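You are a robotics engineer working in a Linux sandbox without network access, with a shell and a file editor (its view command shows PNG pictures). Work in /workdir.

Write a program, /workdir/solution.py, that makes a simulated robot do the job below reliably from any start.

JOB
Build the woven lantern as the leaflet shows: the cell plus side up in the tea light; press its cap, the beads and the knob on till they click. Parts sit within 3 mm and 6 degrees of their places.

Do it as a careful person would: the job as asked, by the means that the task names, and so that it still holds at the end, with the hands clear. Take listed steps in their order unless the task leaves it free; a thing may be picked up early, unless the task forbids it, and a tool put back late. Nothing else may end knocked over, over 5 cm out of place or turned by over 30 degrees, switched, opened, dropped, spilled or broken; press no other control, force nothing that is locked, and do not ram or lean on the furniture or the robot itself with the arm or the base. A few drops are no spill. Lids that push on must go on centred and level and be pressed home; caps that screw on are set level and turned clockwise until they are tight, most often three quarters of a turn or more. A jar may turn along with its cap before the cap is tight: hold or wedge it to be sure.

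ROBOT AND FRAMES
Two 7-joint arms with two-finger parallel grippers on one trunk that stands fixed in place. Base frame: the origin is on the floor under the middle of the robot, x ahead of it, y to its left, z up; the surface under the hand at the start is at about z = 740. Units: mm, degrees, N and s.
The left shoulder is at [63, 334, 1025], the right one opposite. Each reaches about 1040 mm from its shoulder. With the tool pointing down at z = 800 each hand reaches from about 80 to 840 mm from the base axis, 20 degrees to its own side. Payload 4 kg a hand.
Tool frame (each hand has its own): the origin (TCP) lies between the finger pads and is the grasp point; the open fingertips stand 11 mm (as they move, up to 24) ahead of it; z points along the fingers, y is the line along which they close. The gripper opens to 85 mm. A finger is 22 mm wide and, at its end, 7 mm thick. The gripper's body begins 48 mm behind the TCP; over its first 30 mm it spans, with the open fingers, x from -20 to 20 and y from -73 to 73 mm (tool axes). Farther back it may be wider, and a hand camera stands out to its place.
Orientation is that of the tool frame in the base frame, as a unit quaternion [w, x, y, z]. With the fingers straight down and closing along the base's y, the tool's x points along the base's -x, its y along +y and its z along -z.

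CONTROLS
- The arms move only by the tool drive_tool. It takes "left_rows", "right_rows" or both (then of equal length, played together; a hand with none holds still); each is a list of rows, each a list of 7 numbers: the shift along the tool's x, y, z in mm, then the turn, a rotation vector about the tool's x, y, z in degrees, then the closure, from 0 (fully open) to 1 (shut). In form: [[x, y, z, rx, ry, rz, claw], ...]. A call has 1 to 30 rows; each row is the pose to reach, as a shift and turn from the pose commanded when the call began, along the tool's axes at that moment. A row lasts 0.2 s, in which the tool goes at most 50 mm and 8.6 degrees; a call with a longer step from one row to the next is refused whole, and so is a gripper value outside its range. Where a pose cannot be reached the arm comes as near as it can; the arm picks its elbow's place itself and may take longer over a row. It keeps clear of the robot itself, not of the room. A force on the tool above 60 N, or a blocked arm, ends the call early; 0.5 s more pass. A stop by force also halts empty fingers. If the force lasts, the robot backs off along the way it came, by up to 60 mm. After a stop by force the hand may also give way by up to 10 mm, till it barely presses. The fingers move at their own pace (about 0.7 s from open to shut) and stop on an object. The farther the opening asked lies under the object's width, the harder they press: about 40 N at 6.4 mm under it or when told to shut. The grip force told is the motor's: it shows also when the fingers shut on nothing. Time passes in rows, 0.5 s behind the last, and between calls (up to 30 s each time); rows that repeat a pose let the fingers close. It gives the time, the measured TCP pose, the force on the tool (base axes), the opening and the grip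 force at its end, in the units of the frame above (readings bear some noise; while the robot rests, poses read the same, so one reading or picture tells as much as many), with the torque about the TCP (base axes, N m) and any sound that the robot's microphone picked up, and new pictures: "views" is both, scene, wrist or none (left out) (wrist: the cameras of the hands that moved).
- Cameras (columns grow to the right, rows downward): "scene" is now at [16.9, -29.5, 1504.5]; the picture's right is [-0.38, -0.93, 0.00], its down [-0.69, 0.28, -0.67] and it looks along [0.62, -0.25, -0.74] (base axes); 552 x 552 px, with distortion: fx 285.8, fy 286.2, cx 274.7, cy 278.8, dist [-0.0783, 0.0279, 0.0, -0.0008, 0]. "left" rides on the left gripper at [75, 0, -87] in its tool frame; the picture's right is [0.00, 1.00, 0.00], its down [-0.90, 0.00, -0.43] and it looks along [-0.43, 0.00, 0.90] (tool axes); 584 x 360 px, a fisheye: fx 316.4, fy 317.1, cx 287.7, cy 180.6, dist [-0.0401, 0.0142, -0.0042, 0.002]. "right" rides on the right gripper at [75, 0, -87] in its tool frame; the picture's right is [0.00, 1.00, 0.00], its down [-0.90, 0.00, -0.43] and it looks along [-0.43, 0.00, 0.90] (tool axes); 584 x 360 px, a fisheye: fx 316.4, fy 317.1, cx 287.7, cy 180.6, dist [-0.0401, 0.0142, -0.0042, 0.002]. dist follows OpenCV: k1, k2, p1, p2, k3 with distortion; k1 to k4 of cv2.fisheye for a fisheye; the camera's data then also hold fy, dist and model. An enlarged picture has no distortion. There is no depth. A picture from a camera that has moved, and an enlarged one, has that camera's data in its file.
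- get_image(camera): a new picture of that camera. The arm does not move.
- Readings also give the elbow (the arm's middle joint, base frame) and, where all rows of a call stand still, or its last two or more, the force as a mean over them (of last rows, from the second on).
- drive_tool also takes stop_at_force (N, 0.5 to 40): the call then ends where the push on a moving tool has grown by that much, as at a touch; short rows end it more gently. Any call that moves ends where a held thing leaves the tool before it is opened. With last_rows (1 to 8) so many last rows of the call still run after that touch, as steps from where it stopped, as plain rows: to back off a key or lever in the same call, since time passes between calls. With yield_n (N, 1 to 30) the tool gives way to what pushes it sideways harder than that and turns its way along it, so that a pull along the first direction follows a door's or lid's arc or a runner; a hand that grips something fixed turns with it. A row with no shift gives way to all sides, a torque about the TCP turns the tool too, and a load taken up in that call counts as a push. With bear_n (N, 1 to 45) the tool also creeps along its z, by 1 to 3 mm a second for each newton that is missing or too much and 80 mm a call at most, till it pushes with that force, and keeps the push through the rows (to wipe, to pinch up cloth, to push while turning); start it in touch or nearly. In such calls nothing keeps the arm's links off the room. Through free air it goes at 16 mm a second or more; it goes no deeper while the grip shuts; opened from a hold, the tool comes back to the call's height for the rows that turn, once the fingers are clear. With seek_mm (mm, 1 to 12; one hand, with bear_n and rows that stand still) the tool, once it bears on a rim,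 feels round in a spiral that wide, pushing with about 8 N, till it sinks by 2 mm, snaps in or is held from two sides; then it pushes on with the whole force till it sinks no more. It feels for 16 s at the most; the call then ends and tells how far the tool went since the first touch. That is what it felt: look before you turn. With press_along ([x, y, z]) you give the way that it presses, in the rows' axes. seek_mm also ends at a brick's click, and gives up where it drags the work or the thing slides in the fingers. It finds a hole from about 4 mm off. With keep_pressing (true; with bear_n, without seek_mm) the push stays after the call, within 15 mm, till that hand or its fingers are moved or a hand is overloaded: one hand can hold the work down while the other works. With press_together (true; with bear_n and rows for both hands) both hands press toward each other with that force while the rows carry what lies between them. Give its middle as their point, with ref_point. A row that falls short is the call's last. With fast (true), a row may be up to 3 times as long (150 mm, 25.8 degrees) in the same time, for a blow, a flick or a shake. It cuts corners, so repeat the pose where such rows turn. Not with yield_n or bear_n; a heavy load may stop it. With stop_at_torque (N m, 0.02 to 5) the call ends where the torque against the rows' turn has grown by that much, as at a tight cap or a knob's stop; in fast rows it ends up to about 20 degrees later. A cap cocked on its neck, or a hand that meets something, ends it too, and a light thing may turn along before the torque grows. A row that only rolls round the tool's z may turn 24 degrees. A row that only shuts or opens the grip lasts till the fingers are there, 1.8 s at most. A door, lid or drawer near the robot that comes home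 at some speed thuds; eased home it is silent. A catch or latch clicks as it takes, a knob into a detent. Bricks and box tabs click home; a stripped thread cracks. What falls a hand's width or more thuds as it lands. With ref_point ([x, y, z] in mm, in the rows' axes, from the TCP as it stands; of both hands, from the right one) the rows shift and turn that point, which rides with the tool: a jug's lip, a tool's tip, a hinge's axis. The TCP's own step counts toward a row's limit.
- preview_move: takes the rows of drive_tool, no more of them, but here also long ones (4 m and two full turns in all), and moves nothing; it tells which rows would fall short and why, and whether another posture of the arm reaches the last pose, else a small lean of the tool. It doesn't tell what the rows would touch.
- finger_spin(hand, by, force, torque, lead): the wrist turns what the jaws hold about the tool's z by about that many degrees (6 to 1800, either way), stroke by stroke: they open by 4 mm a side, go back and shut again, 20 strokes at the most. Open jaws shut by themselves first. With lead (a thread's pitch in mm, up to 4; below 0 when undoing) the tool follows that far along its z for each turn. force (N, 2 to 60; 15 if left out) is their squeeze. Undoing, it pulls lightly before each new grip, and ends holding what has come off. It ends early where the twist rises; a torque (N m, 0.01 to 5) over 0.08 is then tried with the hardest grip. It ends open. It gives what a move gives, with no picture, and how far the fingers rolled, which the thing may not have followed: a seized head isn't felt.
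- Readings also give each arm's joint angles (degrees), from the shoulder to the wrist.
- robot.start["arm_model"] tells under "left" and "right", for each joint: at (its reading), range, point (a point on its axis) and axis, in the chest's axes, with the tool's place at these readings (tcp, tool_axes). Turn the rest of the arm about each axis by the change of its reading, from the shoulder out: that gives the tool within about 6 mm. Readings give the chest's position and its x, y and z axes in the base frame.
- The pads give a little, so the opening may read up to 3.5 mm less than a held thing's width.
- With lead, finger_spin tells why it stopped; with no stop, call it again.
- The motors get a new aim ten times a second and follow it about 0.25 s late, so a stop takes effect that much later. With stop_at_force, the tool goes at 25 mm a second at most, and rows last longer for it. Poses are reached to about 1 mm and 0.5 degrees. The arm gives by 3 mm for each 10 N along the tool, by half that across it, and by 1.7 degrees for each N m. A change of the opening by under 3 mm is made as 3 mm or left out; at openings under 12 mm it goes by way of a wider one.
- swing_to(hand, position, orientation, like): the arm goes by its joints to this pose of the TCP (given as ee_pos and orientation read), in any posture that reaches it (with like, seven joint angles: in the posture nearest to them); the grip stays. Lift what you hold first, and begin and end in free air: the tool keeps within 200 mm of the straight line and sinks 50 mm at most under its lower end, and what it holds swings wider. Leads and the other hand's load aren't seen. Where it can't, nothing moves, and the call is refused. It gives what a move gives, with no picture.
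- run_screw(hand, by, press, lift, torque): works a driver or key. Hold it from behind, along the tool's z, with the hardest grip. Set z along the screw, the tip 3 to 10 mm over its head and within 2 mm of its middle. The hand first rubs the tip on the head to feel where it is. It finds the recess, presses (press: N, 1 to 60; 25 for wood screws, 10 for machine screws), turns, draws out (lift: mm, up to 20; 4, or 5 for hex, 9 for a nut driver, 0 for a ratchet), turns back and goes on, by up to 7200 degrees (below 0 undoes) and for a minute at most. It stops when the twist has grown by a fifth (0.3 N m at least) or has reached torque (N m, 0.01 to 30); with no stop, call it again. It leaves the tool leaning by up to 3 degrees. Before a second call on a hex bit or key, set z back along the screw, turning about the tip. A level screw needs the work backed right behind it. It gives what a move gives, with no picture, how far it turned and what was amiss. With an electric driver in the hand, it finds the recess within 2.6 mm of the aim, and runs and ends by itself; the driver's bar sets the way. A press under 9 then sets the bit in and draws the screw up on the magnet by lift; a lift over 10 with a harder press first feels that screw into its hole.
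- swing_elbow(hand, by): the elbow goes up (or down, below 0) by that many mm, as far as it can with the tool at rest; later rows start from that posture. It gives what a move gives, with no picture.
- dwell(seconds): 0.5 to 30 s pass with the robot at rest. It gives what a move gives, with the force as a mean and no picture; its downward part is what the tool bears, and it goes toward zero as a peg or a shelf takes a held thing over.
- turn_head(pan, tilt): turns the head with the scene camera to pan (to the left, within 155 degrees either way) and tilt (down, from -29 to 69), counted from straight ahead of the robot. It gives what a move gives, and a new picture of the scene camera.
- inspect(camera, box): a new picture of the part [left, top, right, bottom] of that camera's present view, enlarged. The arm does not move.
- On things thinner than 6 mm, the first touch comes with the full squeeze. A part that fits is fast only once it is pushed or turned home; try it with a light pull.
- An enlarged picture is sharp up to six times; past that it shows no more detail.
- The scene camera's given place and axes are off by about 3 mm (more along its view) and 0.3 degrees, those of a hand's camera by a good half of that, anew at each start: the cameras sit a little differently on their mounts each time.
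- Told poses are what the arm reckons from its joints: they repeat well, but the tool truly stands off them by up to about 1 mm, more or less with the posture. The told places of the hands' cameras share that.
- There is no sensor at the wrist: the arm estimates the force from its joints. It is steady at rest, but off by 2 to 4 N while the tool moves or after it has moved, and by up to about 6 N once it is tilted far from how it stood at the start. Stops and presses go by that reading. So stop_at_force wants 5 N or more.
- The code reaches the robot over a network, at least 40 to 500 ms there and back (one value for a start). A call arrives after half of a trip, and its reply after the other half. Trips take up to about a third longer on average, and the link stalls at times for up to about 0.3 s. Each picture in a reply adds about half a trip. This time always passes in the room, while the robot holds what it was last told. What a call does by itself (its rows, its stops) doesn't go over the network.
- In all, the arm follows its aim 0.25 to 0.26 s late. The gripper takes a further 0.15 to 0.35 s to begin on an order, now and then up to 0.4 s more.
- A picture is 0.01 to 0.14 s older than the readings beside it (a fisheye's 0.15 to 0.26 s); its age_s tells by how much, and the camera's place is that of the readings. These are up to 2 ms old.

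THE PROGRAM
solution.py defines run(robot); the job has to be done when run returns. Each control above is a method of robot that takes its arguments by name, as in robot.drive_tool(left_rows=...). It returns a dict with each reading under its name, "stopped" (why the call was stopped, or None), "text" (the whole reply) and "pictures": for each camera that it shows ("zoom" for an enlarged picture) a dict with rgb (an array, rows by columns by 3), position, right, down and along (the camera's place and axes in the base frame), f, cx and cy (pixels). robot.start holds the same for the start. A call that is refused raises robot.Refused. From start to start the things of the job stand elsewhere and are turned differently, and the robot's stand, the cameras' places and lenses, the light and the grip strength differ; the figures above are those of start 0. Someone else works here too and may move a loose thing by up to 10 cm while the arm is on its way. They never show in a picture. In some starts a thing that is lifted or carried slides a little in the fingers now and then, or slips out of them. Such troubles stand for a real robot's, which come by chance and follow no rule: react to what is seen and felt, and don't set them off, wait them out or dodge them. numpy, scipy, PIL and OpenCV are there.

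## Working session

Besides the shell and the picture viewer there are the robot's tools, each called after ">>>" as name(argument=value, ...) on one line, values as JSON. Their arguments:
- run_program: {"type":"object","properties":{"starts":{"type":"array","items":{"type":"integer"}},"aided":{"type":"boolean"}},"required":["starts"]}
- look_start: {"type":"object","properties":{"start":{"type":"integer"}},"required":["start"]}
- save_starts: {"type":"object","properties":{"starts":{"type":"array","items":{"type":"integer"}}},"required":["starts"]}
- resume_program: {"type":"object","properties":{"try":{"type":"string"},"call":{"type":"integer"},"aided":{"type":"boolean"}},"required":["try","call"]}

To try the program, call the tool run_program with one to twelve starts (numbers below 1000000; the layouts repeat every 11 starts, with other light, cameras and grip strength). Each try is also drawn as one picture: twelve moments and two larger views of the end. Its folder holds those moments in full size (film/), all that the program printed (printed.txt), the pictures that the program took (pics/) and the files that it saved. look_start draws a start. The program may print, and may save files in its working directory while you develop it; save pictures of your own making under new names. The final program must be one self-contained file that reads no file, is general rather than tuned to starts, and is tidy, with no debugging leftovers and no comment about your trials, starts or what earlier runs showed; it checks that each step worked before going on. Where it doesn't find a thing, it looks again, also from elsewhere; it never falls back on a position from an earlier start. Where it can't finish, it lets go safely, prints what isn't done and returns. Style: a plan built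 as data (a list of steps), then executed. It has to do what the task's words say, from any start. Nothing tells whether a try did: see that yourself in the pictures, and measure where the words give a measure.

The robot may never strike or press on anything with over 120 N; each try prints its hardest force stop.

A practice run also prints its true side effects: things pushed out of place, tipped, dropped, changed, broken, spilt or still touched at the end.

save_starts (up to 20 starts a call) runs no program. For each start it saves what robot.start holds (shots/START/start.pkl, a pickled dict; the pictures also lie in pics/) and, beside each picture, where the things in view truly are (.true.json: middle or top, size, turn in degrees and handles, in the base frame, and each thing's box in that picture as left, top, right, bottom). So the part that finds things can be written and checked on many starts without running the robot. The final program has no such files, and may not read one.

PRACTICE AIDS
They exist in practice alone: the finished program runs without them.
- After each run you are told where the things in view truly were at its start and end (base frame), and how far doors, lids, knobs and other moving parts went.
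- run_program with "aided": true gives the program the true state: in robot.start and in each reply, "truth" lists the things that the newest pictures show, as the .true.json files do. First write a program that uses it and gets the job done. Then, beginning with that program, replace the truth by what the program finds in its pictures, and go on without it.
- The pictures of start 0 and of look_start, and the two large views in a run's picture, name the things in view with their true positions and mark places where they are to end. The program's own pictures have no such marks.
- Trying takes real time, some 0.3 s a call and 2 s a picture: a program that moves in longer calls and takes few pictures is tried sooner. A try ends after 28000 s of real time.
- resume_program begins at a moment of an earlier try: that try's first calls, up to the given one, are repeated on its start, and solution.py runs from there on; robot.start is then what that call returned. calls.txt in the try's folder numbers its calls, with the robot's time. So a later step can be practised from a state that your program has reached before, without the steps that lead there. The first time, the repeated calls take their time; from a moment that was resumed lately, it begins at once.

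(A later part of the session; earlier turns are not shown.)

```bash
cd /workdir && cat src/10_geometry.py src/20_shapes.py src/25_parts.py src/30_vision.py
```

```text
from dataclasses import dataclass
from functools import cached_property, lru_cache
from itertools import product

import cv2
import numpy as np
from scipy.optimize import least_squares
from scipy.spatial import ConvexHull
from scipy.spatial.transform import Rotation

RANDOM = np.random.default_rng(0)


class Trouble(Exception):
    """A step did not go as planned."""


# ---------------------------------------------------------------- poses (4 x 4, mm and degrees)

def pose(position=(0, 0, 0), turn=(0, 0, 0)):
    """The pose with this position and this rotation vector."""
    T = np.eye(4)
    T[:3, :3] = Rotation.from_rotvec(np.array(turn, float), degrees=True).as_matrix()
    T[:3, 3] = position
    return T


def shift(x=0.0, y=0.0, z=0.0):
    return pose((x, y, z))


def turned(x=0.0, y=0.0, z=0.0):
    return pose(turn=(x, y, z))


def inv(T):
    return np.linalg.inv(T)


def apply(T, points):
    return np.asarray(points, float) @ T[:3, :3].T + T[:3, 3]


def turn_of(T):
    return Rotation.from_matrix(T[:3, :3]).as_rotvec(degrees=True)


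def yaw_of(T):
    return float(np.degrees(np.arctan2(T[1, 0], T[0, 0])))


def lean_of(T):
    return float(np.degrees(np.arccos(np.clip(T[2, 2], -1, 1))))


def at(T, position):
    """T's orientation at another position."""
    T = T.copy()
    T[:3, 3] = position
    return T


def between(A, B, share):
    """The pose that lies this share of the way from A to B."""
    return at(A @ pose(turn=share * turn_of(inv(A) @ B)), A[:3, 3] + share * (B[:3, 3] - A[:3, 3]))


def norm(v):
    return np.linalg.norm(v, axis=-1)


def unit(v):
    v = np.asarray(v, float)
    return v / np.maximum(norm(v), 1e-9)[..., None]


def ramp(value, none, full):
    return np.clip((value - none) / (full - none), 0, 1)


def wrap(angle, period=360.0):
    return (angle + period / 2) % period - period / 2


# ---------------------------------------------------------------- shapes

class Shape:
    """A thing as the cameras see it: its edges, and convex solids that hide what lies behind them."""

    def __init__(self):
        self.points, self.tangents = np.zeros((0, 3)), np.zeros((0, 3))
        self.corners = np.zeros((0, 3))
        self.solids, self.walls, self.balls = [], [], []

    def line(self, corners, step, closed=False):
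        corners = np.array(corners, float)
        ends = np.roll(corners, -1, axis=0) if closed else corners[1:]
        for a, b in zip(corners, ends):
            count = max(1, int(round(norm(b - a) / step)))
            share = (np.arange(count)[:, None] + 0.75) / (count + 0.5)
            self.points = np.vstack([self.points, a + share * (b - a)])
            self.tangents = np.vstack([self.tangents, np.tile(unit(b - a), (count, 1))])
        return self

    def rectangle(self, x, y, z, half_x, half_y, step):
        return self.line([(x + i * half_x, y + j * half_y, z) for i, j in CORNERS], step, closed=True)

    def circle(self, radius, z, count=48):
        rim = ring(count)
        self.points = np.vstack([self.points, radius * rim + (0, 0, z)])
        self.tangents = np.vstack([self.tangents, np.cross(UP, rim)])
        return self

    def solid(self, corners):
        self.corners = np.vstack([self.corners, corners])
        self.solids.append(np.unique(ConvexHull(corners).equations.round(6), axis=0))
        return self

    def box(self, xs, ys, zs):
        return self.solid([(x, y, z) for x in xs for y in ys for z in zs])

    def outlines(self, radius, low, high, step):
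        """The two lines where an upright cylinder turns away from the eye."""
        self.walls.append((radius, np.arange(low + step, high - step / 2, step)))
        return self

    def drum(self, radius, low, high):
        return self.solid(np.vstack([radius * ring(24) + (0, 0, z) for z in (low, high)]))

    def tube(self, inner, outer, low, high):
        for a, b in zip(ring(12), np.roll(ring(12), 1, axis=0)):
            self.solid([r * c + (0, 0, z) for r in (inner, outer) for c in (a, b) for z in (low, high)])
        return self

    def ball(self, profile):
        """A convex turned piece with this profile of (radius, z); only its outline counts as an edge."""
        self.balls.append(np.array(profile, float))
        return self.solid(np.vstack([radius * ring(12) + (0, 0, z) for radius, z in profile]))

    def edges(self, eye):
        """Points and directions of the edges and outlines, for an eye in the shape's own frame."""
        points, tangents = [self.points], [self.tangents]
        for radius, heights in self.walls:
            if norm(eye[:2]) > 1.2 * radius:
                for side in (-1, 1):
                    angle = np.arctan2(eye[1], eye[0]) + side * np.arccos(radius / norm(eye[:2]))
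                    points.append([(radius * np.cos(angle), radius * np.sin(angle), z) for z in heights])
                    tangents.append(np.tile(UP, (len(heights), 1)))
        for profile in self.balls:
            sight, size = eye - (0, 0, profile[:, 1].mean()), profile[:, 0].max()
            a = unit(np.cross(sight, (0.01, 0.02, 1)))
            rim = ring(int(6 * size)) @ np.array([a, unit(np.cross(sight, a)), UP])
            normals = rim + sight * size / norm(sight) ** 2
            radii, zs = profile[(np.column_stack([norm(normals[:, :2]), normals[:, 2]]) @ profile.T).argmax(axis=1)].T
            points.append(np.column_stack([radii[:, None] * unit(normals[:, :2]), zs]))
            tangents.append(np.cross(unit(sight), rim))
        return np.vstack(points), np.vstack(tangents)

    def hides(self, points, eye, margin):
        """Which points (in the shape's frame) its solids, grown by the margin, hide from the eye."""
        hidden = np.zeros(len(points), bool)
        for planes in self.solids:
            height = points @ planes[:, :3].T + planes[:, 3] - margin
            rate = (eye - points) @ planes[:, :3].T
            rate[np.abs(rate) < 1e-9] = 1e-9
            cut = -height / rate
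            enter = np.where(rate < 0, cut, 0).max(axis=1).clip(0)
            leave = np.where(rate > 0, cut, 1).min(axis=1).clip(None, 1)
            hidden |= (enter < leave) & (leave < 1)
        return hidden

    def distance(self, points):
        """About how far these points (in the shape's frame) lie outside it."""
        return np.min([(points @ planes[:, :3].T + planes[:, 3]).max(axis=1) for planes in self.solids], axis=0)


def clearance(points, things, most=15.0):
    """How far each point lies outside these things, given as (shape, pose); at most so far."""
    room = np.full(len(points), most)
    for shape, T in things:
        local = apply(inv(T), points)
        near = ((local > shape.corners.min(axis=0) - most) & (local < shape.corners.max(axis=0) + most)).all(axis=1)
        if near.any():
            room[near] = np.minimum(room[near], shape.distance(local[near]))
    return room


def ring(count):
    angle = np.arange(count) * 2 * np.pi / count
    return np.column_stack([np.cos(angle), np.sin(angle), np.zeros(count)])


UP = np.array([0.0, 0.0, 1.0])
CORNERS = ((1, 1), (-1, 1), (-1, -1), (1, -1))


# ---------------------------------------------------------------- the parts of the kit (mm)

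TABLE = 740.0
BASE_TOP = 26.0
POST_SPAN = 46.0
POST_HEIGHT = 102.0
FRAME_THICK = 8.0
ARCH_RADIUS = 51.0
PEDESTAL = 14.0
BEAD_PROFILE = np.array([(7.45, 0), (9.03, 2.9), (9.55, 9.2), (8.15, 13.5), (4.65, 16.8), (0, 17.4)])


def base_shape():
    """Origin: the middle of its top."""
    shape = Shape().rectangle(0, 0, 0, 58, 58, 6).circle(25.4, 7, 36).box((-58, 58), (-58, 58), (-16, 0))
    for i, j in CORNERS:
        shape.rectangle(i * POST_SPAN, j * POST_SPAN, 0, 5.1, 5.1, 1.7)
    return shape.tube(20.5, 25.4, 0, 7)


def jig_shape():
    """Origin: that of the base."""
    return Shape().box((-66, 66), (-66, 66), (-BASE_TOP, -7))


def body_shape():
    shape = Shape().drum(19, 0, 9).circle(19, 0).circle(19, 9).circle(16.5, 14).circle(5, 10.3, 30)
    return shape.tube(13.7, 16.5, 9, 14)


def cell_shape():
    return Shape().drum(12.25, 0, 5).circle(12.25, 0, 24).circle(12.25, 5, 72)


def cap_shape():
    flame = np.vstack([r * ring(8) + (0, 0, z) for r, z in ((2, 11), (4.5, 18), (3.8, 24), (0.8, 31))])
    return Shape().drum(19.4, 0, 11).outlines(19.4, 0, 11, 2).circle(19.4, 0, 60).circle(19.4, 11, 60).solid(flame)


def shade_shape():
    return Shape().tube(26, 28.3, 0, 70).outlines(28.3, 0, 70, 4).circle(28.3, 0, 60).circle(28.3, 70, 60)


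def post_shape():
    """Origin: where the tenon meets the shaft."""
    shape = Shape().drum(3, POST_HEIGHT, POST_HEIGHT + 18).outlines(3, POST_HEIGHT, POST_HEIGHT + 15, 1.5)
    shape.box((-3, 3), (-3, 3), (0, POST_HEIGHT)).box((-4.7, 4.7), (-4.7, 4.7), (-12, 0))
    for i, j in CORNERS:
        shape.box((1.8 * i, 7 * i), (1.8 * j, 7 * j), (0, POST_HEIGHT))
        shape.line([(6.85 * i, 6.85 * j, 1), (6.85 * i, 6.85 * j, POST_HEIGHT - 1)], 4)
        for x, y in ((1.9 * i, 6.9 * j), (6.9 * i, 1.9 * j)):
            shape.line([(x, y, 1), (x, y, POST_HEIGHT - 5)], 7)
        shape.line([(4.7 * i, 4.7 * j, -10.5), (4.7 * i, 4.7 * j, -1)], 1.5)
        for z in (0, POST_HEIGHT):
            shape.line([(3 * i, 6.9 * j, z), (6.9 * i, 6.9 * j, z), (6.9 * i, 3 * j, z)], 1.3)
    return shape


def panel_shape():
    """Origin: the middle of its lower edge, which runs along x."""
    shape = Shape().box((-42.5, 42.5), (-1.2, 1.2), (0, 100))
    for y in (-1.2, 1.2):
        for x in (-42.5, 42.5):
            shape.line([(x, y, 3), (x, y, 97)], 3)
        for z in (0, 100):
            shape.line([(-40, y, z), (40, y, z)], 3)
    return shape


def frame_shape():
    shape = Shape()
    for z in (0, FRAME_THICK):
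        shape.rectangle(0, 0, z, 58, 58, 6).rectangle(0, 0, z, 31, 31, 6)
    for i, j in CORNERS:
        shape.rectangle(i * POST_SPAN, j * POST_SPAN, FRAME_THICK, 3.5, 3.5, 2.4)
    for s in (-1, 1):
        shape.box((-58, 58), (31 * s, 58 * s), (0, FRAME_THICK)).box((31 * s, 58 * s), (-58, 58), (0, FRAME_THICK))
        shape.rectangle(44 * s, 0, FRAME_THICK, 5.3, 1.9, 2.6).rectangle(0, 44 * s, FRAME_THICK, 1.9, 5.3, 2.6)
    return shape


def arch_shape():
    """Origin: the middle between its feet, which lie along x."""
    shape = Shape()
    bow = np.array([(np.cos(a), 0, np.sin(a)) for a in np.radians(np.arange(0, 181, 5))])
    for y in (-1.5, 1.5):
        for radius in (ARCH_RADIUS - 14, ARCH_RADIUS):
            shape.line(radius * bow[:18] + (0, y, 0), 4).line(radius * bow[19:] + (0, y, 0), 4)
        for x in (-44, 44):
            shape.line([(x - 5, y, 0), (x - 5, y, -5), (x - 3.5, y, -7), (x + 3.5, y, -7), (x + 5, y, -5),
                        (x + 5, y, 0)], 2.5)
    shape.box((-49, -39), (-1.5, 1.5), (-7, 0)).box((39, 49), (-1.5, 1.5), (-7, 0))
    for k in range(0, 36, 3):
        shape.solid([r * c + (0, y, 0) for r in (ARCH_RADIUS - 13.6, ARCH_RADIUS) for y in (-1.5, 1.5)
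                     for c in bow[max(k - 1, 0):k + 4]])
    return shape


BASE, JIG = base_shape(), jig_shape()
POST_RACK = Shape().box((-46, 46), (-46, 46), (0, 18))
CARD_RACK = Shape().box((-61, 61), (-131, 131), (0, 21))
# ---------------------------------------------------------------- pictures and fitting

class View:
    """A picture with its camera. mount corrects the camera's told pose; fingers are shapes that block its view."""

    def __init__(self, picture, mount=np.eye(4), fingers=()):
        self.fingers = list(fingers)
        self.rgb = np.ascontiguousarray(picture["rgb"], np.uint8)
        self.told = pose(picture["position"])
        axes = np.column_stack([picture["right"], picture["down"], picture["along"]])
        self.told[:3, :3] = Rotation.from_matrix(axes).as_matrix()
        self.camera = self.told @ mount
        self.focal = np.array([picture["f"], picture.get("fy") or picture["f"]])
        self.centre = np.array([picture["cx"], picture["cy"]])
        self.model, self.dist = picture.get("model"), picture.get("dist")
        self._slopes = {}

    @property
    def eye(self):
        return self.camera[:3, 3]

    def project(self, points):
        local = (np.asarray(points, float) - self.eye) @ self.camera[:3, :3]
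        flat = local[..., :2] / np.maximum(local[..., 2:], 1e-3)
        if self.model:
            r, k = np.maximum(norm(flat)[..., None], 1e-9), self.dist
            if self.model == "fisheye":
                t = np.arctan(r)
                flat = flat * t * (1 + k[0] * t ** 2 + k[1] * t ** 4 + k[2] * t ** 6 + k[3] * t ** 8) / r
            else:
                flat = flat * (1 + k[0] * r ** 2 + k[1] * r ** 4)
        return flat * self.focal + self.centre

    def contains(self, pixels, border=3):
        size = np.array(self.rgb.shape[1::-1])
        return ((pixels >= border) & (pixels <= size - 1 - border)).all(axis=-1)

    def slopes(self, blur):
        """The gradients of the three colours along columns and rows, scaled so that a step gives its height."""
        if blur not in self._slopes:
            tones = cv2.GaussianBlur(self.rgb.astype(np.float32), (0, 0), blur)
            gain = np.sqrt(2 * np.pi * (blur ** 2 + 1)) / 8 * 140 / (40 + tones.mean(axis=2, keepdims=True))
            self._slopes[blur] = [(cv2.Sobel(tones, cv2.CV_32F, *way) * gain).astype(np.float32)
                                  for way in ((1, 0), (0, 1))]
        return self._slopes[blur]

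    def normals(self, points, tangents):
        along = unit(self.project(points + 0.1 * tangents) - self.project(points))
        return np.column_stack([-along[:, 1], along[:, 0]])

    def edge_score(self, pixels, normals, blur):
        """How much the picture looks like an edge with these normals at these pixels, from 0 to 1."""
        gx, gy = (sample(g, pixels) for g in self.slopes(blur))
        nx, ny = normals[:, :1].astype(np.float32), normals[:, 1:].astype(np.float32)
        step = (norm(gx * nx + gy * ny) - 1.5 * norm(gy * nx - gx * ny)).clip(0)
        return step / (step + 30)

    def match(self, points, tangents, reach):
        """For each model edge point, the nearest clear edge along its normal: pixels, normals, weights."""
        pixels, normals = self.project(points), self.normals(points, tangents)
        along = np.column_stack([normals[:, 1], -normals[:, 0]])
        offsets = np.arange(-reach - 1, reach + 1.1, 0.5)
        profile = 0
        for aside in (-2, 0, 2):
            where = (pixels + aside * along)[:, None] + offsets[:, None] * normals[:, None]
            gx, gy = (sample(g, where, cv2.INTER_CUBIC) for g in self.slopes(1.0))
            profile = profile + (gx * normals[:, None, :1] + gy * normals[:, None, 1:]) / 3
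        step = norm(profile)
        before, here, after = step[:, :-4], step[:, 2:-2], step[:, 4:]
        peak = (here >= step[:, 1:-3]) & (here > step[:, 3:-1]) & (here > 10)
        merit = peak * here / (here + 40) * np.exp(-0.5 * (offsets[2:-2] / (0.7 * reach)) ** 2)
        index = np.arange(len(points)), merit.argmax(axis=1)
        a, b, c = before[index], here[index], after[index]
        found = offsets[2:-2][index[1]] + np.clip(0.5 * (c - a) / np.maximum(2 * b - a - c, 1e-6), -0.5, 0.5)
        return pixels + found[:, None] * normals, normals, (merit[index] > 0) * b / (b + 40)


def sample(image, pixels, method=cv2.INTER_LINEAR):
    pixels = np.clip(pixels, -1e4, 1e4).astype(np.float32)
    return cv2.remap(image, pixels[..., 0], pixels[..., 1], method)


def visible_edges(shape, T, view, others=()):
    """The edge points and directions of a shape at T, in its own frame, that nothing hides in this view."""
    eye = apply(inv(T), view.eye)
    points, tangents = shape.edges(eye)
    world = apply(T, points)
    shown = view.contains(view.project(world)) & ~shape.hides(points, eye, -0.15)
    shown &= norm(np.cross(tangents, unit(eye - points))) > 0.12
    for other, U in [*others, *view.fingers]:
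        shown &= ~other.hides(apply(inv(U), world), apply(inv(U), view.eye), 0.3)
    return points[shown], tangents[shown]


def moved(T, change):
    return T @ pose(change[:3], change[3:])


def search_pose(shape, posed, spread, views, others):
    """The change of the guessed pose, within about twice the spread, that puts most edges on edges."""
    clouds, guess = [], posed(np.zeros(6))
    for view in views:
        points, tangents = visible_edges(shape, guess, view, others)
        thin = slice(None, None, len(points) // 160 + 1)
        points, tangents = points[thin], tangents[thin]
        if len(points):
            pixels = view.project(apply(guess, points))
            rates = np.array([view.project(apply(posed(0.1 * axis), points)) - pixels
                              for axis in np.eye(6)]) / 0.1
            clouds.append((view, pixels, view.normals(apply(guess, points), tangents @ guess[:3, :3].T), rates))
    if not clouds:
        return np.zeros(6)
    gain = np.sqrt(np.mean(np.concatenate([norm(c[3]) ** 2 for c in clouds], axis=1), axis=1)) + 1e-6
    random = np.random.default_rng(0)
    changes = random.uniform(-2, 2, (4000, 6)) * spread
    changes[:800] *= 0.4
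    for blur, keep, copies in ((3.0, 60, 25), (2.0, 30, 30), (1.5, 15, 30), (1.0, 1, 0)):
        score = sum(view.edge_score(pixels + np.tensordot(changes, rates, 1), normals, blur).sum(axis=1)
                    for view, pixels, normals, rates in clouds)
        score *= 1 - 0.01 * ((changes / np.maximum(spread, 1e-6)) ** 2).sum(axis=1)
        best = changes[np.argsort(-score)[:keep]]
        scatter = random.normal(size=(keep * copies, 6)) * np.minimum(0.5 * spread, 0.8 * blur / gain)
        changes = np.vstack([best, np.repeat(best, copies, axis=0) + scatter])
    return changes[0]


def misfit(view, points, match):
    """Weighted, softly limited distances in pixels of projected points from their matched edges."""
    pixels, normals, weights = match
    gap = ((view.project(points) - pixels) * normals).sum(axis=1)
    return weights * np.sign(gap) * np.sqrt(np.log1p(gap ** 2))


def agreement(view, points, tangents):
    """Which model edge points have an edge of the picture close by."""
    if not len(points):
        return np.zeros(0, bool)
    pixels, _, weights = view.match(points, tangents, 4)
    slack = np.maximum(1.2, 0.25 * view.focal[0] / norm(points - view.eye))
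    return (weights > 0.25) & (norm(pixels - view.project(points)) < slack)


def fit(shape, guess, spread, views, others=(), pivot=None):
    """The pose of a shape near a guess, and the share of its edges that the pictures bear out.

    spread tells how unsure the guess is along and about the axes of the pivot (if none, the shape's own);
    others are the shapes that may hide it."""
    pivot = guess if pivot is None else pivot
    from_pivot = inv(pivot) @ guess

    def posed(values):
        return moved(pivot, values) @ from_pivot

    spread = np.array(spread, float)
    free = spread > 0
    change = search_pose(shape, posed, spread, views, others)
    for reach in (6, 4, 3):
        T = posed(change)
        edges = [(view, *visible_edges(shape, T, view, others)) for view in views]
        edges = [edge for edge in edges if len(edge[1])]
        if sum(len(points) for _, points, _ in edges) < 12:
            return guess, 0.0
        matches = [view.match(apply(T, points), tangents @ T[:3, :3].T, reach) for view, points, tangents in edges]

        def residuals(values):
            change[free] = values
            U = posed(change)
            return np.concatenate([values / spread[free]] + [
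                0.5 * misfit(view, apply(U, points), match) for (view, points, _), match in zip(edges, matches)])

        change[free] = least_squares(residuals, change[free], x_scale=spread[free], max_nfev=15).x
    T = posed(change)
    borne = [agreement(view, apply(T, points), tangents @ T[:3, :3].T) for view, points, tangents in edges]
    return T, float(np.concatenate(borne).mean())
```

```bash
cd /workdir && cat src/40_hand.py src/50_survey.py dev/hooks.py dev/build.sh dev/core.py dev/lg.sh dev/ed.py
```

```text
# ---------------------------------------------------------------- the hands

WIDEST = 85.0
PLAY, RELEASE = 13.0, 10.0     # how much wider than a part the fingers open, to take it and to let it go
CAMERA_AT = np.array([75.0, 0.0, -87.0])
CAMERA_ALONG = np.array([-0.432, 0.0, 0.902])
WRIST_BEHIND = 310.0
UPPER_ARM, FOREARM, ARM_LENGTH = 421.0, 314.0, 724.0


def tool(position, yaw=180.0, tilt=0.0):
    """A tool pose, fingers down. At yaw 180 the camera is on the far side; tilt swings the fingers toward it."""
    return pose(position, (0, 0, yaw)) @ turned(y=180 + tilt)


def swing_of(T):
    """The rotation vector that swings the fingers from straight down to the way they point at T."""
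    return unit(np.cross(T[:3, 2], UP)) * (180 - lean_of(T))


def heading(T):
    """The yaw of a tool pose, counted the way that the right wrist can turn."""
    return (yaw_of(pose(turn=-swing_of(T)) @ T) + 200) % 360 - 20


def under_way(A, B, share):
    """A tool pose between two others that asks no more of the wrist than they do."""
    position, swing, yaw = ((1 - share) * a + share * b for a, b in
                            ((A[:3, 3], B[:3, 3]), (swing_of(A), swing_of(B)), (heading(A), heading(B))))
    return pose(position, swing) @ tool((0, 0, 0), yaw)


def fingertips(width):
    """How far the fingertips stand ahead of the TCP at this opening."""
    return float(np.sqrt(57.1 ** 2 - (width / 2 - 5.5) ** 2)) - 32.6


def gripper_solids(width):
    """The corners of the convex pieces of the fingers, the gripper's body with the wrist, and the camera."""
    tip, gap = fingertips(width), width / 2
    boxes = [((-40, 40), (-43, 43), (-330, -100)), ((-20, 20), (-30, 30), (-100, -48)),
             ((60, 100), (-17, 17), (-120, -84)), ((-54, -30), (-17, 17), (-122, -84))]
    links = ((gap + 1, tip - 37), (gap + 29, tip - 44), (gap + 33, tip - 50), (63 + gap / 3, -62), (40, -95), (3, -80))
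    solids = []
    for s in (-1, 1):
        boxes += [((-11, 11), (s * gap, s * (gap + 7)), (tip - 38, tip)),
                  ((-8, 8), (s * (gap + 6), s * (gap + 14)), (tip - 40, tip - 6))]
        solids.append([(x, s * y, z) for x in (-19, 19) for y, z in links])
    return [np.array(corners, float) for corners in solids + [list(product(*box)) for box in boxes]]


@lru_cache(maxsize=None)
def gripper_shape(width):
    shape = Shape()
    for corners in gripper_solids(width):
        shape.solid(corners)
    return shape


@lru_cache(maxsize=None)
def gripper_skin(width):
    """Points on the outside of the gripper and the wrist, in the tool frame."""
    clouds = []
    for corners in gripper_solids(width):
        pitch = 3.0 if corners[:, 2].max() > 0 else 7.0 if corners[:, 2].min() > -200 else 14.0
        for a, b, c in corners[ConvexHull(corners).simplices]:
            u, v = np.meshgrid(*[np.linspace(0, 1, int(norm(end - a) / pitch) + 2) for end in (b, c)])
            u, v = u[u + v < 1.001, None], v[u + v < 1.001, None]
            clouds.append(a + u * (b - a) + v * (c - a))
    return np.unique(np.vstack(clouds).round(1), axis=0)


class Hand:
    """One arm with its gripper and camera, moved by poses in the base frame."""

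    def __init__(self, robot, side):
        self.robot, self.side = robot, side
        start = robot.start
        self.shoulder = np.add(start["chest position"], start["arm_model"][side]["point"][1])
        self.mount = np.eye(4)
        self.clicks = 0
        self.read(start)
        self.aim = self.pose
        self.opening = min(self.width, WIDEST)
        self.lens = View(start["pictures"][side])
        self.camera_on_tool = inv(self.pose) @ self.lens.told

    @property
    def thing(self):
        return gripper_shape(self.width), self.pose

    def read(self, reply):
        w, x, y, z = reply[self.side + "_orientation"]
        self.pose = pose(reply[self.side + "_ee_pos"], Rotation.from_quat([x, y, z, w]).as_rotvec(degrees=True))
        self.force = np.array(reply[self.side + "_contact_force"], float)
        self.width = reply[self.side + "_width"]
        self.squeeze = reply[self.side + "_gripper_force"]
        self.joints = np.array(reply[self.side + "_joint angles"], float)
        self.stopped = reply["stopped"] or ("out of reach" if "out of reach" in reply["text"] else None)
        self.clicks += "snap" in str(reply.get("heard"))
        devread(self, reply)  #DEV

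    def drive(self, poses, **options):
        """Run one call through these poses."""
        claw = float(np.clip(1 - self.opening / WIDEST, 0, 1))
        steps = [inv(self.aim) @ T for T in poses]
        rows = [[*map(float, step[:3, 3]), *map(float, turn_of(step)), claw] for step in steps]
        self.read(self.robot.drive_tool(**{self.side + "_rows": rows}, **options))
        off = norm(self.pose[:3, 3] - poses[-1][:3, 3]) + norm(turn_of(inv(self.pose) @ poses[-1]))
        pushed = norm(self.force) > 5
        if self.stopped or "bear_n" in options or (off > 3.5 and not pushed):
            self.aim = self.pose
        else:
            self.aim = poses[-1] if pushed else between(poses[-1], self.pose, 0.4)

    def move(self, *waypoints, step=40.0, **options):
        """Go straight from waypoint to waypoint, by at most step mm a row. False if something stopped it."""
        poses, here = [], self.aim
        for goal in waypoints:
            count = int(np.ceil(max(norm(goal[:3, 3] - here[:3, 3]) / step, norm(turn_of(inv(here) @ goal)) / 8, 1)))
            poses += [between(here, goal, (k + 1) / count) for k in range(count)]
            here = goal
        for first in range(0, len(poses), 29):
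            part = poses[first:first + 29]
            self.drive(part + part[-1:], **options)
            if self.stopped:
                return False
            if first + 29 < len(poses) and norm(self.aim[:3, 3] - part[-1][:3, 3]) > 3:
                return False
            if first + 29 < len(poses):
                self.aim = part[-1]
        return True

    def settle(self, goal, points=((0, 0, 20),), within=(0.6, 0.6, 0.7), axes=np.eye(3)):
        """Approach the goal anew, which beats the arm's dead band, until these points of the tool frame are there."""
        for _ in range(5):
            off = (apply(self.pose, points) - apply(goal, points)) @ axes
            if self.stopped or (np.abs(off) < within).all():
                return
            self.drive([shift(0, 1.5, 3) @ goal] * 2 + [goal] * 2)
        note('   unsettled', off.round(2).tolist())  #DEV

    def swing_to(self, goal):
        """Go by the joints, where a straight way fails. It needs much free room."""
        x, y, z, w = map(float, Rotation.from_matrix(goal[:3, :3]).as_quat())
        try:
            self.read(self.robot.swing_to(hand=self.side, position=goal[:3, 3].tolist(), orientation=[w, x, y, z]))
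        except self.robot.Refused as refusal:
            raise Trouble(f"the {self.side} arm is stuck") from refusal
        self.aim = self.pose

    def raise_elbow(self):
        if abs(self.joints[2]) > 30:
            self.read(self.robot.swing_elbow(hand=self.side, by=200))
            self.aim, self.stopped = self.pose, None
            note('   elbow', self.joints)  #DEV

    def spare_reach(self, T):
        return ARM_LENGTH - norm(apply(T, (0, 0, -WRIST_BEHIND)) - self.shoulder)

    def can_take_up(self, T):
        """Whether the arm gets to this pose with its elbow up and no joint near its end."""
        span = apply(T, (0, 0, -WRIST_BEHIND)) - self.shoulder
        if not (norm(span) <= ARM_LENGTH and norm(span[:2]) > 250 and 50 <= heading(T) <= 310):
            return False
        droop = np.arccos((FOREARM ** 2 + span @ span - UPPER_ARM ** 2) / (2 * FOREARM * norm(span)))
        droop -= np.arcsin(unit(span)[2])
        forearm = np.cos(droop) * unit(span * (1, 1, 0)) - np.sin(droop) * UP
        return forearm @ T[:3, 2] > np.cos(np.radians(110))

    def within_reach(self, T):
        """T, drawn in toward the shoulder at the same height if it lies too far out."""
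        while self.spare_reach(T) < 0:
            T = pose(2 * unit((self.shoulder - apply(T, (0, 0, -WRIST_BEHIND))) * (1, 1, 0))) @ T
        return T

    def grip(self, opening):
        self.opening = opening
        self.drive([self.aim] * 3)

    def picture(self):
        return View(self.robot.get_image(camera=self.side)["pictures"][self.side], self.mount)

    def enlarged(self, points, margin=10.0):
        """An enlarged picture that shows these points and margin mm around them."""
        self.lens.camera = self.pose @ self.camera_on_tool @ self.mount
        points = np.atleast_2d(points)
        size = np.array(self.lens.rgb.shape[1::-1])
        pixels = np.clip(self.lens.project(points), 0, size)
        low, high = pixels.min(axis=0), pixels.max(axis=0)
        half = max(48, (high - low).max() / 2 + margin * self.lens.focal[0] / norm(points - self.lens.eye).min())
        middle = np.clip((low + high) / 2, np.minimum(half, size / 2), size - np.minimum(half, size / 2))
        box = np.concatenate([np.maximum(middle - half, 0), np.minimum(middle + half, size)])
        reply = self.robot.inspect(camera=self.side, box=[int(round(v)) for v in box])
        return View(reply["pictures"]["zoom"], self.mount, [self.thing])


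# ---------------------------------------------------------------- finding things on the table

def colour_maps(rgb, grey):
    """How much each pixel looks like each material, given the colour of the dark table top."""
    tones = cv2.GaussianBlur(rgb.astype(np.float32), (0, 0), 0.6) / grey.mean()
    cast = (grey / grey.mean()) ** (1 - 0.55 * ramp(tones.mean(axis=2, keepdims=True), 1.0, 2.5))
    tones = (tones / cast).astype(np.float32)
    hue, _, value = cv2.split(cv2.cvtColor(tones, cv2.COLOR_RGB2HSV))
    tint = np.ptp(tones, axis=2) / (value + 0.25)
    hue = wrap(hue - 120) + 120
    ground = np.maximum(cv2.morphologyEx(cv2.blur(value, (9, 9)), cv2.MORPH_OPEN, np.ones((45, 45))), 0.8)

    def band(low, high, soft):
        return ramp(hue, low - soft, low) * ramp(hue, high + soft, high)

    return {
        "table": ramp(tint, 0.24, 0.14) * ramp(value, 2.0, 1.7),
        "white": ramp(tint, 0.2, 0.12) * ramp(value / ground, 1.4, 1.8),
        "plain": ramp(tint, 0.18, 0.1),
        "wood": band(24, 50, 10) * ramp(tint, 0.1, 0.2),
        "gold": band(38, 56, 8) * ramp(tint, 0.3, 0.45),
        "straw": band(46, 72, 8) * ramp(tint, 0.04, 0.1),
        "red": band(-20, 6, 8) * ramp(tint, 0.25, 0.45),
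        "blue": band(200, 235, 15) * ramp(tint, 0.2, 0.35),
        "dark": ramp(value, 1.9, 1.2),
    }


def disc(outer, inner=0.0):
    return lambda x, y: (np.hypot(x, y) <= outer) & (np.hypot(x, y) >= inner)


def block(half_x, half_y, at_x=0.0, at_y=0.0):
    """A rectangle, or its mirror images about both axes."""
    return lambda x, y: (np.abs(np.abs(x) - at_x) <= half_x) & (np.abs(np.abs(y) - at_y) <= half_y)


def border(half_x, half_y, width):
    return lambda x, y: block(half_x + width, half_y + width)(x, y) & ~block(half_x, half_y)(x, y)


# What a thing shows from above: its period of turn (0 if round) and layers of (height, material, outline).
LOOKS = {
    "base": (90, [(26, "wood", block(56, 56)), (26, "dark", block(4, 4, 46, 46)), (20, "free", border(68, 68, 5)),
                  (24, "solid", border(50, 50, 7))]),
    "frame": (90, [(8, "wood", border(33, 33, 23)), (8, "free", block(28, 28)), (8, "free", border(60, 60, 4)),
                   (7, "solid", border(52, 52, 4))]),
    "post rack": (90, [(17, "solid", block(42, 42)), (17, "free", border(49, 49, 5)), (18, "wood", block(42, 42)),
                       (110, "solid", block(5, 5, 27, 27)), (110, "free", border(40, 40, 8))]),
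    "card rack": (180, [(20, "solid", block(56, 128)), (20, "free", border(64, 133, 5)), (21, "wood", block(56, 128)),
                         (20, "solid", border(55, 124, 5))]),
    "tea light": (0, [(13, "white", disc(16, 6)), (8, "free", disc(27, 22)), (20, "plain", disc(4)),
                      (8, "solid", disc(17, 7))]),
    "cap": (0, [(11, "white", disc(17, 9)), (8, "free", disc(27, 22)), (20, "wood", disc(3))]),
    "cell": (0, [(19, "plain", disc(10)), (4, "wood", disc(17, 14)), (4, "free", disc(26, 21)), (4, "solid", disc(17))]),
    "shade": (0, [(69, "straw", disc(28, 25)), (68, "solid", disc(28, 25)), (68, "free", disc(37, 32))]),
    "bead": (0, [(8, "gold", disc(7.5)), (8, "free", disc(16, 12)), (8, "solid", disc(7.5))]),
    "knob": (0, [(10, "red", disc(9.5)), (10, "free", disc(19, 15)), (10, "solid", disc(9.5))]),
}


class Survey:
    """Maps of the table, made from wide pictures of the right hand's camera."""

    CELL = 2.0

    def __init__(self, views, unhidden, shoulder):
        self.views, self.unhidden = views, unhidden
        self.xs = shoulder[0] + np.arange(160, 840, self.CELL)
        self.ys = shoulder[1] + np.arange(-580, 400, self.CELL)
        self.colours = []
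        for view in views:
            tones = view.rgb[unhidden > 0.5].astype(np.float32)
            low, high = np.percentile(tones.sum(axis=1), [15, 50])
            grey = np.median(tones[(tones.sum(axis=1) >= low) & (tones.sum(axis=1) <= high)], axis=0)
            self.colours.append(colour_maps(view.rgb, grey))
        self._layers = {}

    def seen(self, points, material):
        """How much these points look like a material; "free" if any view shows the table through them."""
        if material == "solid":
            return 1 - self.seen(points, "free")
        total, weight = np.zeros(points.shape[:-1], np.float32), 1e-12
        for view, colours in zip(self.views, self.colours):
            pixels = view.project(points)
            shown = sample(self.unhidden, pixels)
            if material == "free":
                total = np.maximum(total, shown * sample(colours["table"], pixels))
            else:
                steep = shown * unit(view.eye - points)[..., 2] ** 16
                total, weight = total + steep * sample(colours[material], pixels), weight + steep
        return total if material == "free" else (total / weight).astype(np.float32)

    def layer(self, height, material):
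        if (height, material) not in self._layers:
            points = np.stack(np.meshgrid(self.xs, self.ys, [TABLE + height], indexing="ij"), axis=-1)[:, :, 0]
            self._layers[height, material] = self.seen(points, material)
        return self._layers[height, material]

    def find(self, name, least=0.55):
        """The places on the table that look like this thing, as (score, pose), the best first."""
        period, layers = LOOKS[name]
        x, y = np.meshgrid(*[np.arange(-160, 161, self.CELL)] * 2, indexing="ij")
        best = best_yaw = np.zeros((len(self.xs), len(self.ys)))
        for yaw in np.arange(0, period or 1, 3.0):
            c, s = np.cos(np.radians(yaw)), np.sin(np.radians(yaw))
            shares = []
            for height, material, outline in layers:
                kernel = outline(c * x + s * y, c * y - s * x).astype(np.float32)
                shares.append(cv2.filter2D(self.layer(height, material), -1, kernel / kernel.sum(),
                                           borderType=cv2.BORDER_CONSTANT))
            score = np.exp(np.log(np.clip(shares, 1e-3, 1)).mean(axis=0))
            best, best_yaw = np.maximum(best, score), np.where(score > best, yaw, best_yaw)
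        best = cv2.GaussianBlur(best, (0, 0), 0.6)
        found = []
        while best.max() > least and len(found) < 8:
            i, j = np.unravel_index(best.argmax(), best.shape)
            found.append((float(best[i, j]), pose((self.xs[i], self.ys[j], TABLE), (0, 0, best_yaw[i, j]))))
            cv2.circle(best, (int(j), int(i)), 25 if period else 8, 0, -1)
        return found

    def card_in(self, slot):
        """The kind and colour of the card that stands in this slot of the rack, or None."""
        rims = {"panel": [(x, 0, 103) for x in range(-36, 37, 6)],
                "arch": [(47 * np.sin(a), 0, 11 + 47 * np.cos(a)) for a in np.linspace(-1, 1, 13)]}
        scores = {}
        for kind, rim in rims.items():
            points = apply(slot, np.array(rim) + np.arange(-3, 3.1, 1.0)[:, None, None] * (0, 1, 0))
            pixels = [view.project(points) for view in self.views]
            near = sorted((k for k in range(len(pixels)) if sample(self.unhidden, pixels[k]).min() > 0.5),
                          key=lambda k: norm(self.views[k].eye - slot[:3, 3]))[:4]
            for colour in ("red", "blue"):
                scores[kind, colour] = min((sample(self.colours[k][colour], pixels[k]).max(axis=0).mean()
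                                            for k in near), default=0)
        best = max(scores, key=lambda key: scores[key] + 0.2 * (key[0] == "panel"))
        note('   slot', slot[:2, 3].round(), best, np.round(list(scores.values()), 2))  #DEV
        return best if scores[best] > 0.3 else None

    @cached_property
    def heights(self):
        """How high things stand on each cell of the map, at the most."""
        levels = np.array([5, 12, 20, 30, 45, 60, 75, 90, 105, 120, 135, 150, 170, 190, 210])
        solid = np.array([self.layer(level, "solid") > 0.5 for level in levels[:-1]])
        grounded = solid & (solid.cumsum(axis=0) >= 0.7 * np.arange(1, len(levels))[:, None, None])
        return (grounded * levels[1:, None, None]).max(axis=0).astype(np.float32)

    def cells(self, points):
        """The columns and rows of the map that lie under these points."""
        return (np.asarray(points)[..., 1::-1] - (self.ys[0], self.xs[0])) / self.CELL


def unhidden_pixels(hand):
    """1 where the hand's camera sees past its own open fingers."""
    lens = hand.lens
    lens.camera = hand.camera_on_tool
    mask = np.ones(lens.rgb.shape[:2], np.float32)
    for s in (-1, 1):
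        for ys, zs, half in (((41, 58), (-30, 12), 12), ((0, 78), (-70, -44), 21), ((36, 78), (-50, -25), 21)):
            corners = [(x, s * y, z) for x in (-half, half) for y in np.linspace(*ys, 5) for z in zs]
            cv2.fillConvexPoly(mask, cv2.convexHull(lens.project(corners).astype(np.int32)), 0)
    return cv2.erode(mask, np.ones((17, 17)), borderValue=0)




import pickle as _pk, os as _os, time as _tm
from PIL import Image as _Im
np.set_printoptions(precision=2, suppress=True, linewidth=200)
_S = dict(n=0, t=0, calls=0)
RESUME = None
ONLY = None
def p6(T): return np.r_[T[:3, 3], turn_of(T)].round(2)
def note(*a):
    with open('log.txt', 'a') as f: print('%4d %4.0f' % (_S['calls'], _S['t']), *a, file=f)
def devread(hand, reply):
    _S['t'] = reply['time']; _S['j'] = reply[hand.side + '_joint angles']
    for l in reply['text'].split('\n'):
        if not l.startswith(('time', 'left_', 'right_', 'chest', 'head pan', 'right joints allow', 'left joints allow')):
            note('    >', l[:60] if 'changed by as much' in l else l[:300])
def show(tag, views, items, others=()):
    ims = []
    for view in views:
        im = view.rgb.copy()
        for shape, T in items:
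            p, t = visible_edges(shape, T, view, others)
            if not len(p): continue
            ok = agreement(view, apply(T, p), t @ T[:3, :3].T)
            for (u, v), k in zip(view.project(apply(T, p)), ok):
                cv2.circle(im, (int(u * 16), int(v * 16)), 14, (0, 255, 0) if k else (255, 0, 255), -1, cv2.LINE_AA, 4)
        c = np.zeros((584, 584, 3), 'u1'); c[:im.shape[0], :im.shape[1]] = im[:584, :584]
        ims.append(c)
    _S['n'] += 1
    name = 'o%03d_%s' % (_S['n'], tag.replace(' ', '_'))
    _Im.fromarray(np.hstack(ims)).save(name + '.jpg', quality=90)
def _mk(cls, d):
    o = cls.__new__(cls); o.__dict__.update(d); return o
class _P(_pk.Pickler):
    def persistent_id(self, o):
        if isinstance(o, (Kind, Shape, type)):
            for k, v in globals().items():
                if v is o and (not isinstance(o, type) or o.__module__ == Kind.__module__): return ('g', k)
        if type(o).__name__ == '_Counted': return ('robot',)
        if isinstance(o, View): return ('view', {k: v for k, v in o.__dict__.items() if k != '_slopes'})
        if isinstance(o, Survey):
            if not hasattr(o, '_name'):
                o._name = 'sv%d.pkl' % _S['calls']
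            if not _os.path.exists(o._name):
                with open(o._name, 'wb') as f: _P(f).dump((o.views, o.unhidden, (o.xs[0] - 160, o.ys[0] + 580)))
            return ('survey', o._name)
class _U(_pk.Unpickler):
    def persistent_load(self, p):
        if p[0] == 'g': return globals()[p[1]]
        if p[0] == 'robot': return _S.get('robot')
        if p[0] == 'view': return _mk(View, dict({'fingers': []}, **p[1], _slopes={}))
        return Survey(*_U(open(_S['folder'] + '/' + p[1], 'rb')).load())
def checkpoint(b, step):
    name = step if isinstance(step, str) else 'ck%d' % PLAN.index(step)
    with open(name + '.pkl', 'wb') as f: _P(f).dump((b, _S['calls']))
def restore(robot, folder, k):
    _S['robot'], _S['folder'] = robot, folder
    b, _S['calls'] = _U(open(f'{folder}/{k if isinstance(k, str) else "ck%d" % k}.pkl', 'rb')).load()
    return b
class _Counted:
    def __init__(self, robot): self._r = robot
    def __getattr__(self, name):
        v = getattr(self._r, name)
        if name in ('start', 'Refused'): return v
        def call(**k):
            _S['calls'] += 1
            r = v(**k)
            if name == 'drive_tool':
                side = 'right' if 'right_rows' in k else 'left'
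                with open('moves.txt', 'a') as f: print(_S['calls'], side[0], len(k[side + '_rows']), np.round(k[side + '_rows'][-1], 2).tolist(), {a: b for a, b in k.items() if 'rows' not in a}, r[side + '_ee_pos'], r[side + '_contact_force'], r[side + '_width'], r[side + '_joint angles'], file=f)
            return r
        return call
def resume(robot):
    robot = _Counted(robot)
    if RESUME:
        builder, steps = restore(robot, *RESUME), PLAN[RESUME[1]:]
    else:
        builder, steps = Builder(robot), PLAN
    return builder, ([s for s in steps if PLAN.index(s) in ONLY] if ONLY else steps)
#!/bin/sh
cd /workdir; cat src/[0-9]*.py "$@" > solution.py; python3 -m py_compile solution.py
import glob,json,sys,time
from PIL import Image
for _f in sorted(glob.glob('/workdir/src/[0-9]*.py')): exec(compile(open(_f).read(),_f,'exec'))
note=lambda *a:print(*a)
show=devread=lambda *a,**k:None
np.set_printoptions(precision=2,suppress=True,linewidth=170)
def loadpic(path):
    path=path.replace('.png','')
    d=json.load(open(path+'.json'))
    d['rgb']=np.array(Image.open(path+'.png').convert('RGB'))
    return d
def rundir(run): return glob.glob(f'/workdir/runs/{run:03d}_*')[0]
def V(run,n,mount=np.eye(4)):
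    return View(loadpic(glob.glob(rundir(run)+f'/pics/{n:03d}_*.png')[0]),mount)
def overlay(view,items,others=(),sc=1):
    im=cv2.resize(view.rgb,None,fx=sc,fy=sc,interpolation=cv2.INTER_CUBIC)
    for shape,T in items:
        p,t=visible_edges(shape,T,view,others)
        if not len(p): continue
        ok=agreement(view,apply(T,p),t@T[:3,:3].T)
        for (u,v),k in zip(view.project(apply(T,p)),ok):
            cv2.circle(im,(int(((u+.5)*sc-.5)*16),int(((v+.5)*sc-.5)*16)),16,(0,255,0) if k else (255,0,255),-1,cv2.LINE_AA,4)
    return im
def save(ims,cols,out='/tmp/m.png',sc=1):
    if sc!=1: ims=[cv2.resize(i,None,fx=sc,fy=sc,interpolation=cv2.INTER_AREA if sc<1 else cv2.INTER_CUBIC) for i in ims]
    h=max(i.shape[0] for i in ims);w=max(i.shape[1] for i in ims)
    W=np.zeros((h*((len(ims)+cols-1)//cols),w*cols,3),'u1')
    for k,i in enumerate(ims): W[h*(k//cols):h*(k//cols)+i.shape[0],w*(k%cols):w*(k%cols)+i.shape[1]]=i
    Image.fromarray(W).save(out)
def rect(view,o,ex,ey,hx,hy,s,grid=10,gamma=1):
    o,ex,ey=map(lambda a:np.array(a,float),(o,ex,ey))
    a,b=np.meshgrid(np.arange(-hx*s,hx*s+1)/s,-np.arange(-hy*s,hy*s+1)/s)
    im=sample(view.rgb,view.project(o+a[...,None]*ex+b[...,None]*ey),cv2.INTER_CUBIC)
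    im=(255*(im/255.)**gamma).astype('u1')
    ov=im.copy()
    if grid:
        for g in np.arange(-(hx//grid)*grid,hx+.1,grid): cv2.line(ov,(int((g+hx)*s),0),(int((g+hx)*s),9999),(0,255,255),1)
        for g in np.arange(-(hy//grid)*grid,hy+.1,grid): cv2.line(ov,(0,int((hy-g)*s)),(9999,int((hy-g)*s)),(0,255,255),1)
        im=cv2.addWeighted(im,.7,ov,.3,0)
        for g in np.arange(-(hx//grid)*grid,hx+.1,grid): cv2.putText(im,'%g'%g,(int((g+hx)*s),12),0,.4,(0,255,0))
        for g in np.arange(-(hy//grid)*grid,hy+.1,grid): cv2.putText(im,'%g'%g,(0,int((hy-g)*s)),0,.4,(0,255,0))
    return im
def p6(T): return np.r_[T[:3,3],turn_of(T)].round(2)
M0=pose((-.70,.42,1.45),(-.11,-.045,0))
def fitdims(make,dims,T,views,dof=(0,1),others=(),reaches=(8,5,3,3)):
    x=np.r_[np.zeros(len(dof)),dims].astype(float);n=len(dof)
    def TT(x):
        c=np.zeros(6);c[list(dof)]=x[:n];return moved(T,c)
    for reach in reaches:
        s=make(*x[n:]);U=TT(x);data=[]
        for v in views:
            eye=apply(inv(U),v.eye);p,t=s.edges(eye);w=apply(U,p)
            k=v.contains(v.project(w))&~s.hides(p,eye,-.15)
            for o,W in others: k&=~o.hides(apply(inv(W),w),apply(inv(W),v.eye),.3)
            data.append((v,eye,k,v.match(w[k],t[k]@U[:3,:3].T,reach)))
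        def res(y):
            s=make(*y[n:]);return np.concatenate([misfit(v,apply(TT(y),s.edges(eye)[0][k]),m) for v,eye,k,m in data]+[(y-x)*.05])
        x=least_squares(res,x,diff_step=None,jac=lambda y:np.array([(res(y+.01*e)-res(y))/.01 for e in np.eye(len(y))]).T,max_nfev=10).x
    print(p6(TT(x)),x[n:]);return make(*x[n:]),TT(x)

import pickle,os
exec(open('/workdir/dev/hooks.py').read())
note=lambda *a:print(*a)
def ck(folder,k=None):
    if k is None: k=max(int(f.split('ck')[-1][:-4]) for f in glob.glob(folder+'/ck*.pkl'))
    return restore(None,folder,k)
def pics(folder,what='zoom'):
    b=ck(folder); out=[]
    for f in sorted(glob.glob(folder+f'/pics/*_{what}.png'),key=lambda f:int(os.path.basename(f).split('_')[0])):
        p=loadpic(f); left=p['position'][1]>0 and p['along'][2]>-.6
        v=View(p,(b.watcher if left else b.hand).mount); v.left=left; v.name=os.path.basename(f); out.append(v)
    return out
def mosaic(sv,z=0):
    P=np.stack(np.meshgrid(sv.xs,sv.ys,[TABLE+z],indexing='ij'),-1)[:,:,0]; t=0;w=1e-12
    for v in sv.views:
        px=v.project(P); s=(sample(sv.unhidden,px)*unit(v.eye-P)[...,2]**40)[...,None]; t=t+s*sample(v.rgb,px); w=w+s
    return (t/w).astype('u1')[::-1,::-1]
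def grey(a,m=1): return np.dstack([(255*np.clip(a/m,0,1)).astype('u1')[::-1,::-1]]*3)
#!/bin/sh
# compact log
sed -E 's/ +/ /g; s/\[ /[/g; s/ \]/]/g' "$@" | grep -v 'stopped in row.*changed'
def sub(p,*pairs):
    s=open(p).read()
    for a,b in zip(pairs[::2],pairs[1::2]):
        if isinstance(a,tuple):
            i=s.index(a[0]); j=s.index(a[1],i) if a[1] else len(s); s=s[:i]+b+s[j:]
        else:
            assert a in s,a; s=s.replace(a,b)
    open(p,'w').write(s)
```

```bash
cd /workdir && ls runs | tail -22; for s in 6 24; do echo == $s; cat runs/020_start$s/printed.txt | head; dev/lg.sh runs/020_start$s/log.txt | grep -n -A28 'STEP shade' | cut -c1-200 | head -50; done
```

```text
016_start2
016_start5
017_start2
017_start5
018_start0
018_start1
018_start10
018_start3
018_start4
018_start6
018_start7
018_start8
018_start9
019_start8
020_start1
020_start10
020_start22
020_start23
020_start24
020_start25
020_start6
020_start8
== 6
shade: the shade has slipped out of the fingers
shade: no shade was found
Stopped: the shade could not be fitted
41: 98 156 STEP shade
42- 98 156 hold [640.8 -211.1 739.5 0. 0. 0.] yaw 195 tilt 0 cost 2.7 [0. 0. 49.]
43- 101 161 look [641.09 -211.51 739.55 0. 0. 0.] 0.94
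44- 104 166 gripped 55.6 [-1.7 0.5 1.9]
45- 109 172 lantern [0.2 -0.2 -0.] 0.97 [0.02 0.4 0.07] 0.97
46- 109 172 held change [0.05 0.92 0.14 -0.11 -0.13 -0.] 0.81 w 55.6
47- 112 180 TROUBLE the shade has slipped out of the fingers
48- 115 188 > heard: thud
49- 133 206 hold [641.09 -211.51 739.55 0. 0. 0.] yaw 180 tilt 0 cost 2.1 [0. 0. 49.]
50- 136 215 look [641.09 -211.51 739.55 0. 0. 0.] 0.0
51- 156 238 hold [641.09 -211.51 739.55 0. 0. 0.] yaw 180 tilt 0 cost 2.1 [0. 0. 49.]
52- 159 245 look [641.09 -211.51 739.55 0. 0. 0.] 0.0
53- 179 268 hold [641.09 -211.51 739.55 0. 0. 0.] yaw 180 tilt 0 cost 2.1 [0. 0. 49.]
54- 182 276 look [641.09 -211.51 739.55 0. 0. 0.] 0.0
55- 182 276 TROUBLE no shade was found
== 24
shade: the shade has slipped out of the fingers
near panel: the panel doesn't sit right
near panel: no panel was found
Stopped: the near panel could not be fitted
49: 102 172 STEP shade
50- 102 172 hold [429.9 -374.9 739.42 0. 0. 0.] yaw 180 tilt 0 cost 0.2 [0. 0. 49.]
51- 105 178 look [426.27 -374.55 739.76 0. 0. 0.] 0.9
52- 109 186 > stopped in row 3 (right hand): the held thing left the tool; the commanded pose is now the measured one
53- 109 186 gripped 64.1 [-1.8 -0.5 -0.5]
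54- 131 214 hold [427.9 -374.9 739.42 0. 0. 0.] yaw 180 tilt 0 cost 0.2 [0. 0. 49.]
55- 134 222 look [425.43 -374.15 738.75 0. 0. 0.] 0.85
56- 137 227 gripped 55.7 [-1.2 0. -0.8]
57- 138 229 TROUBLE the shade has slipped out of the fingers
58- 140 233 > heard: thud
59- 158 252 hold [425.43 -374.15 738.75 0. 0. 0.] yaw 180 tilt 0 cost 0.2 [0. 0. 49.]
60- 161 260 look [425.34 -373.78 738.74 0. 0. 0.] 0.87
61- 164 265 gripped 55.1 [0.8 -1.8 1.]
62- 170 274 lantern [0.42 0.54 0.04] 0.98 [0.03 -0.23 0.22] 0.97
63- 170 274 held change [0.25 -0.19 -1.13 0.2 0.09 -0.] 0.76 w 55.1
64- 173 281 down [0.11 0.36 -3.36 0.2 0.14 0.09] [0.6 -1.7 0.6]
65- 177 285 seated [0.14 0.15 -0.18 0.06 0.1 0.] 0.65
66- 177 285 STEP far right post
67- 177 285 hold [720.9 -193.9 757.42 0. 0. 0.] yaw 180 tilt 20 cost 8.2 [1. 0. 86.]
68- 182 292 look [717.9 -194.89 757.69 0.19 -0.05 0.21] 0.77
69- 185 299 gripped 13.9 [-0.8 -0.3 -0.5]
70- 190 305 lantern [-0.27 -0.53 -0.04] 0.92 [0.2 0.57 -0.03] 1.0
71- 190 305 held change [-0.18 -0.13 0.49 -0.07 -0.62 -0.02] 0.75 w 13.9
72- 192 311 down [-0.14 0.32 12.69 0.13 0.04 0.14] [-0.4 -1.9 0.]
73- 195 314 lantern [-0.13 -0.09 0.01] 0.9 [0.11 0.11 -0.] 1.0
74- 195 314 held change [0.03 0.07 0.36 0.03 -0.19 0.03] 0.74 w 13.9
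75- 199 324 down [-0.02 -0.37 0.49 -0.03 -0.13 -0.04] [-1.2 -0.7 1.4]
76- 203 328 seated [0.05 -0.13 0.25 0.16 0.13 0.31] 0.68
77- 203 328 STEP near right post
```

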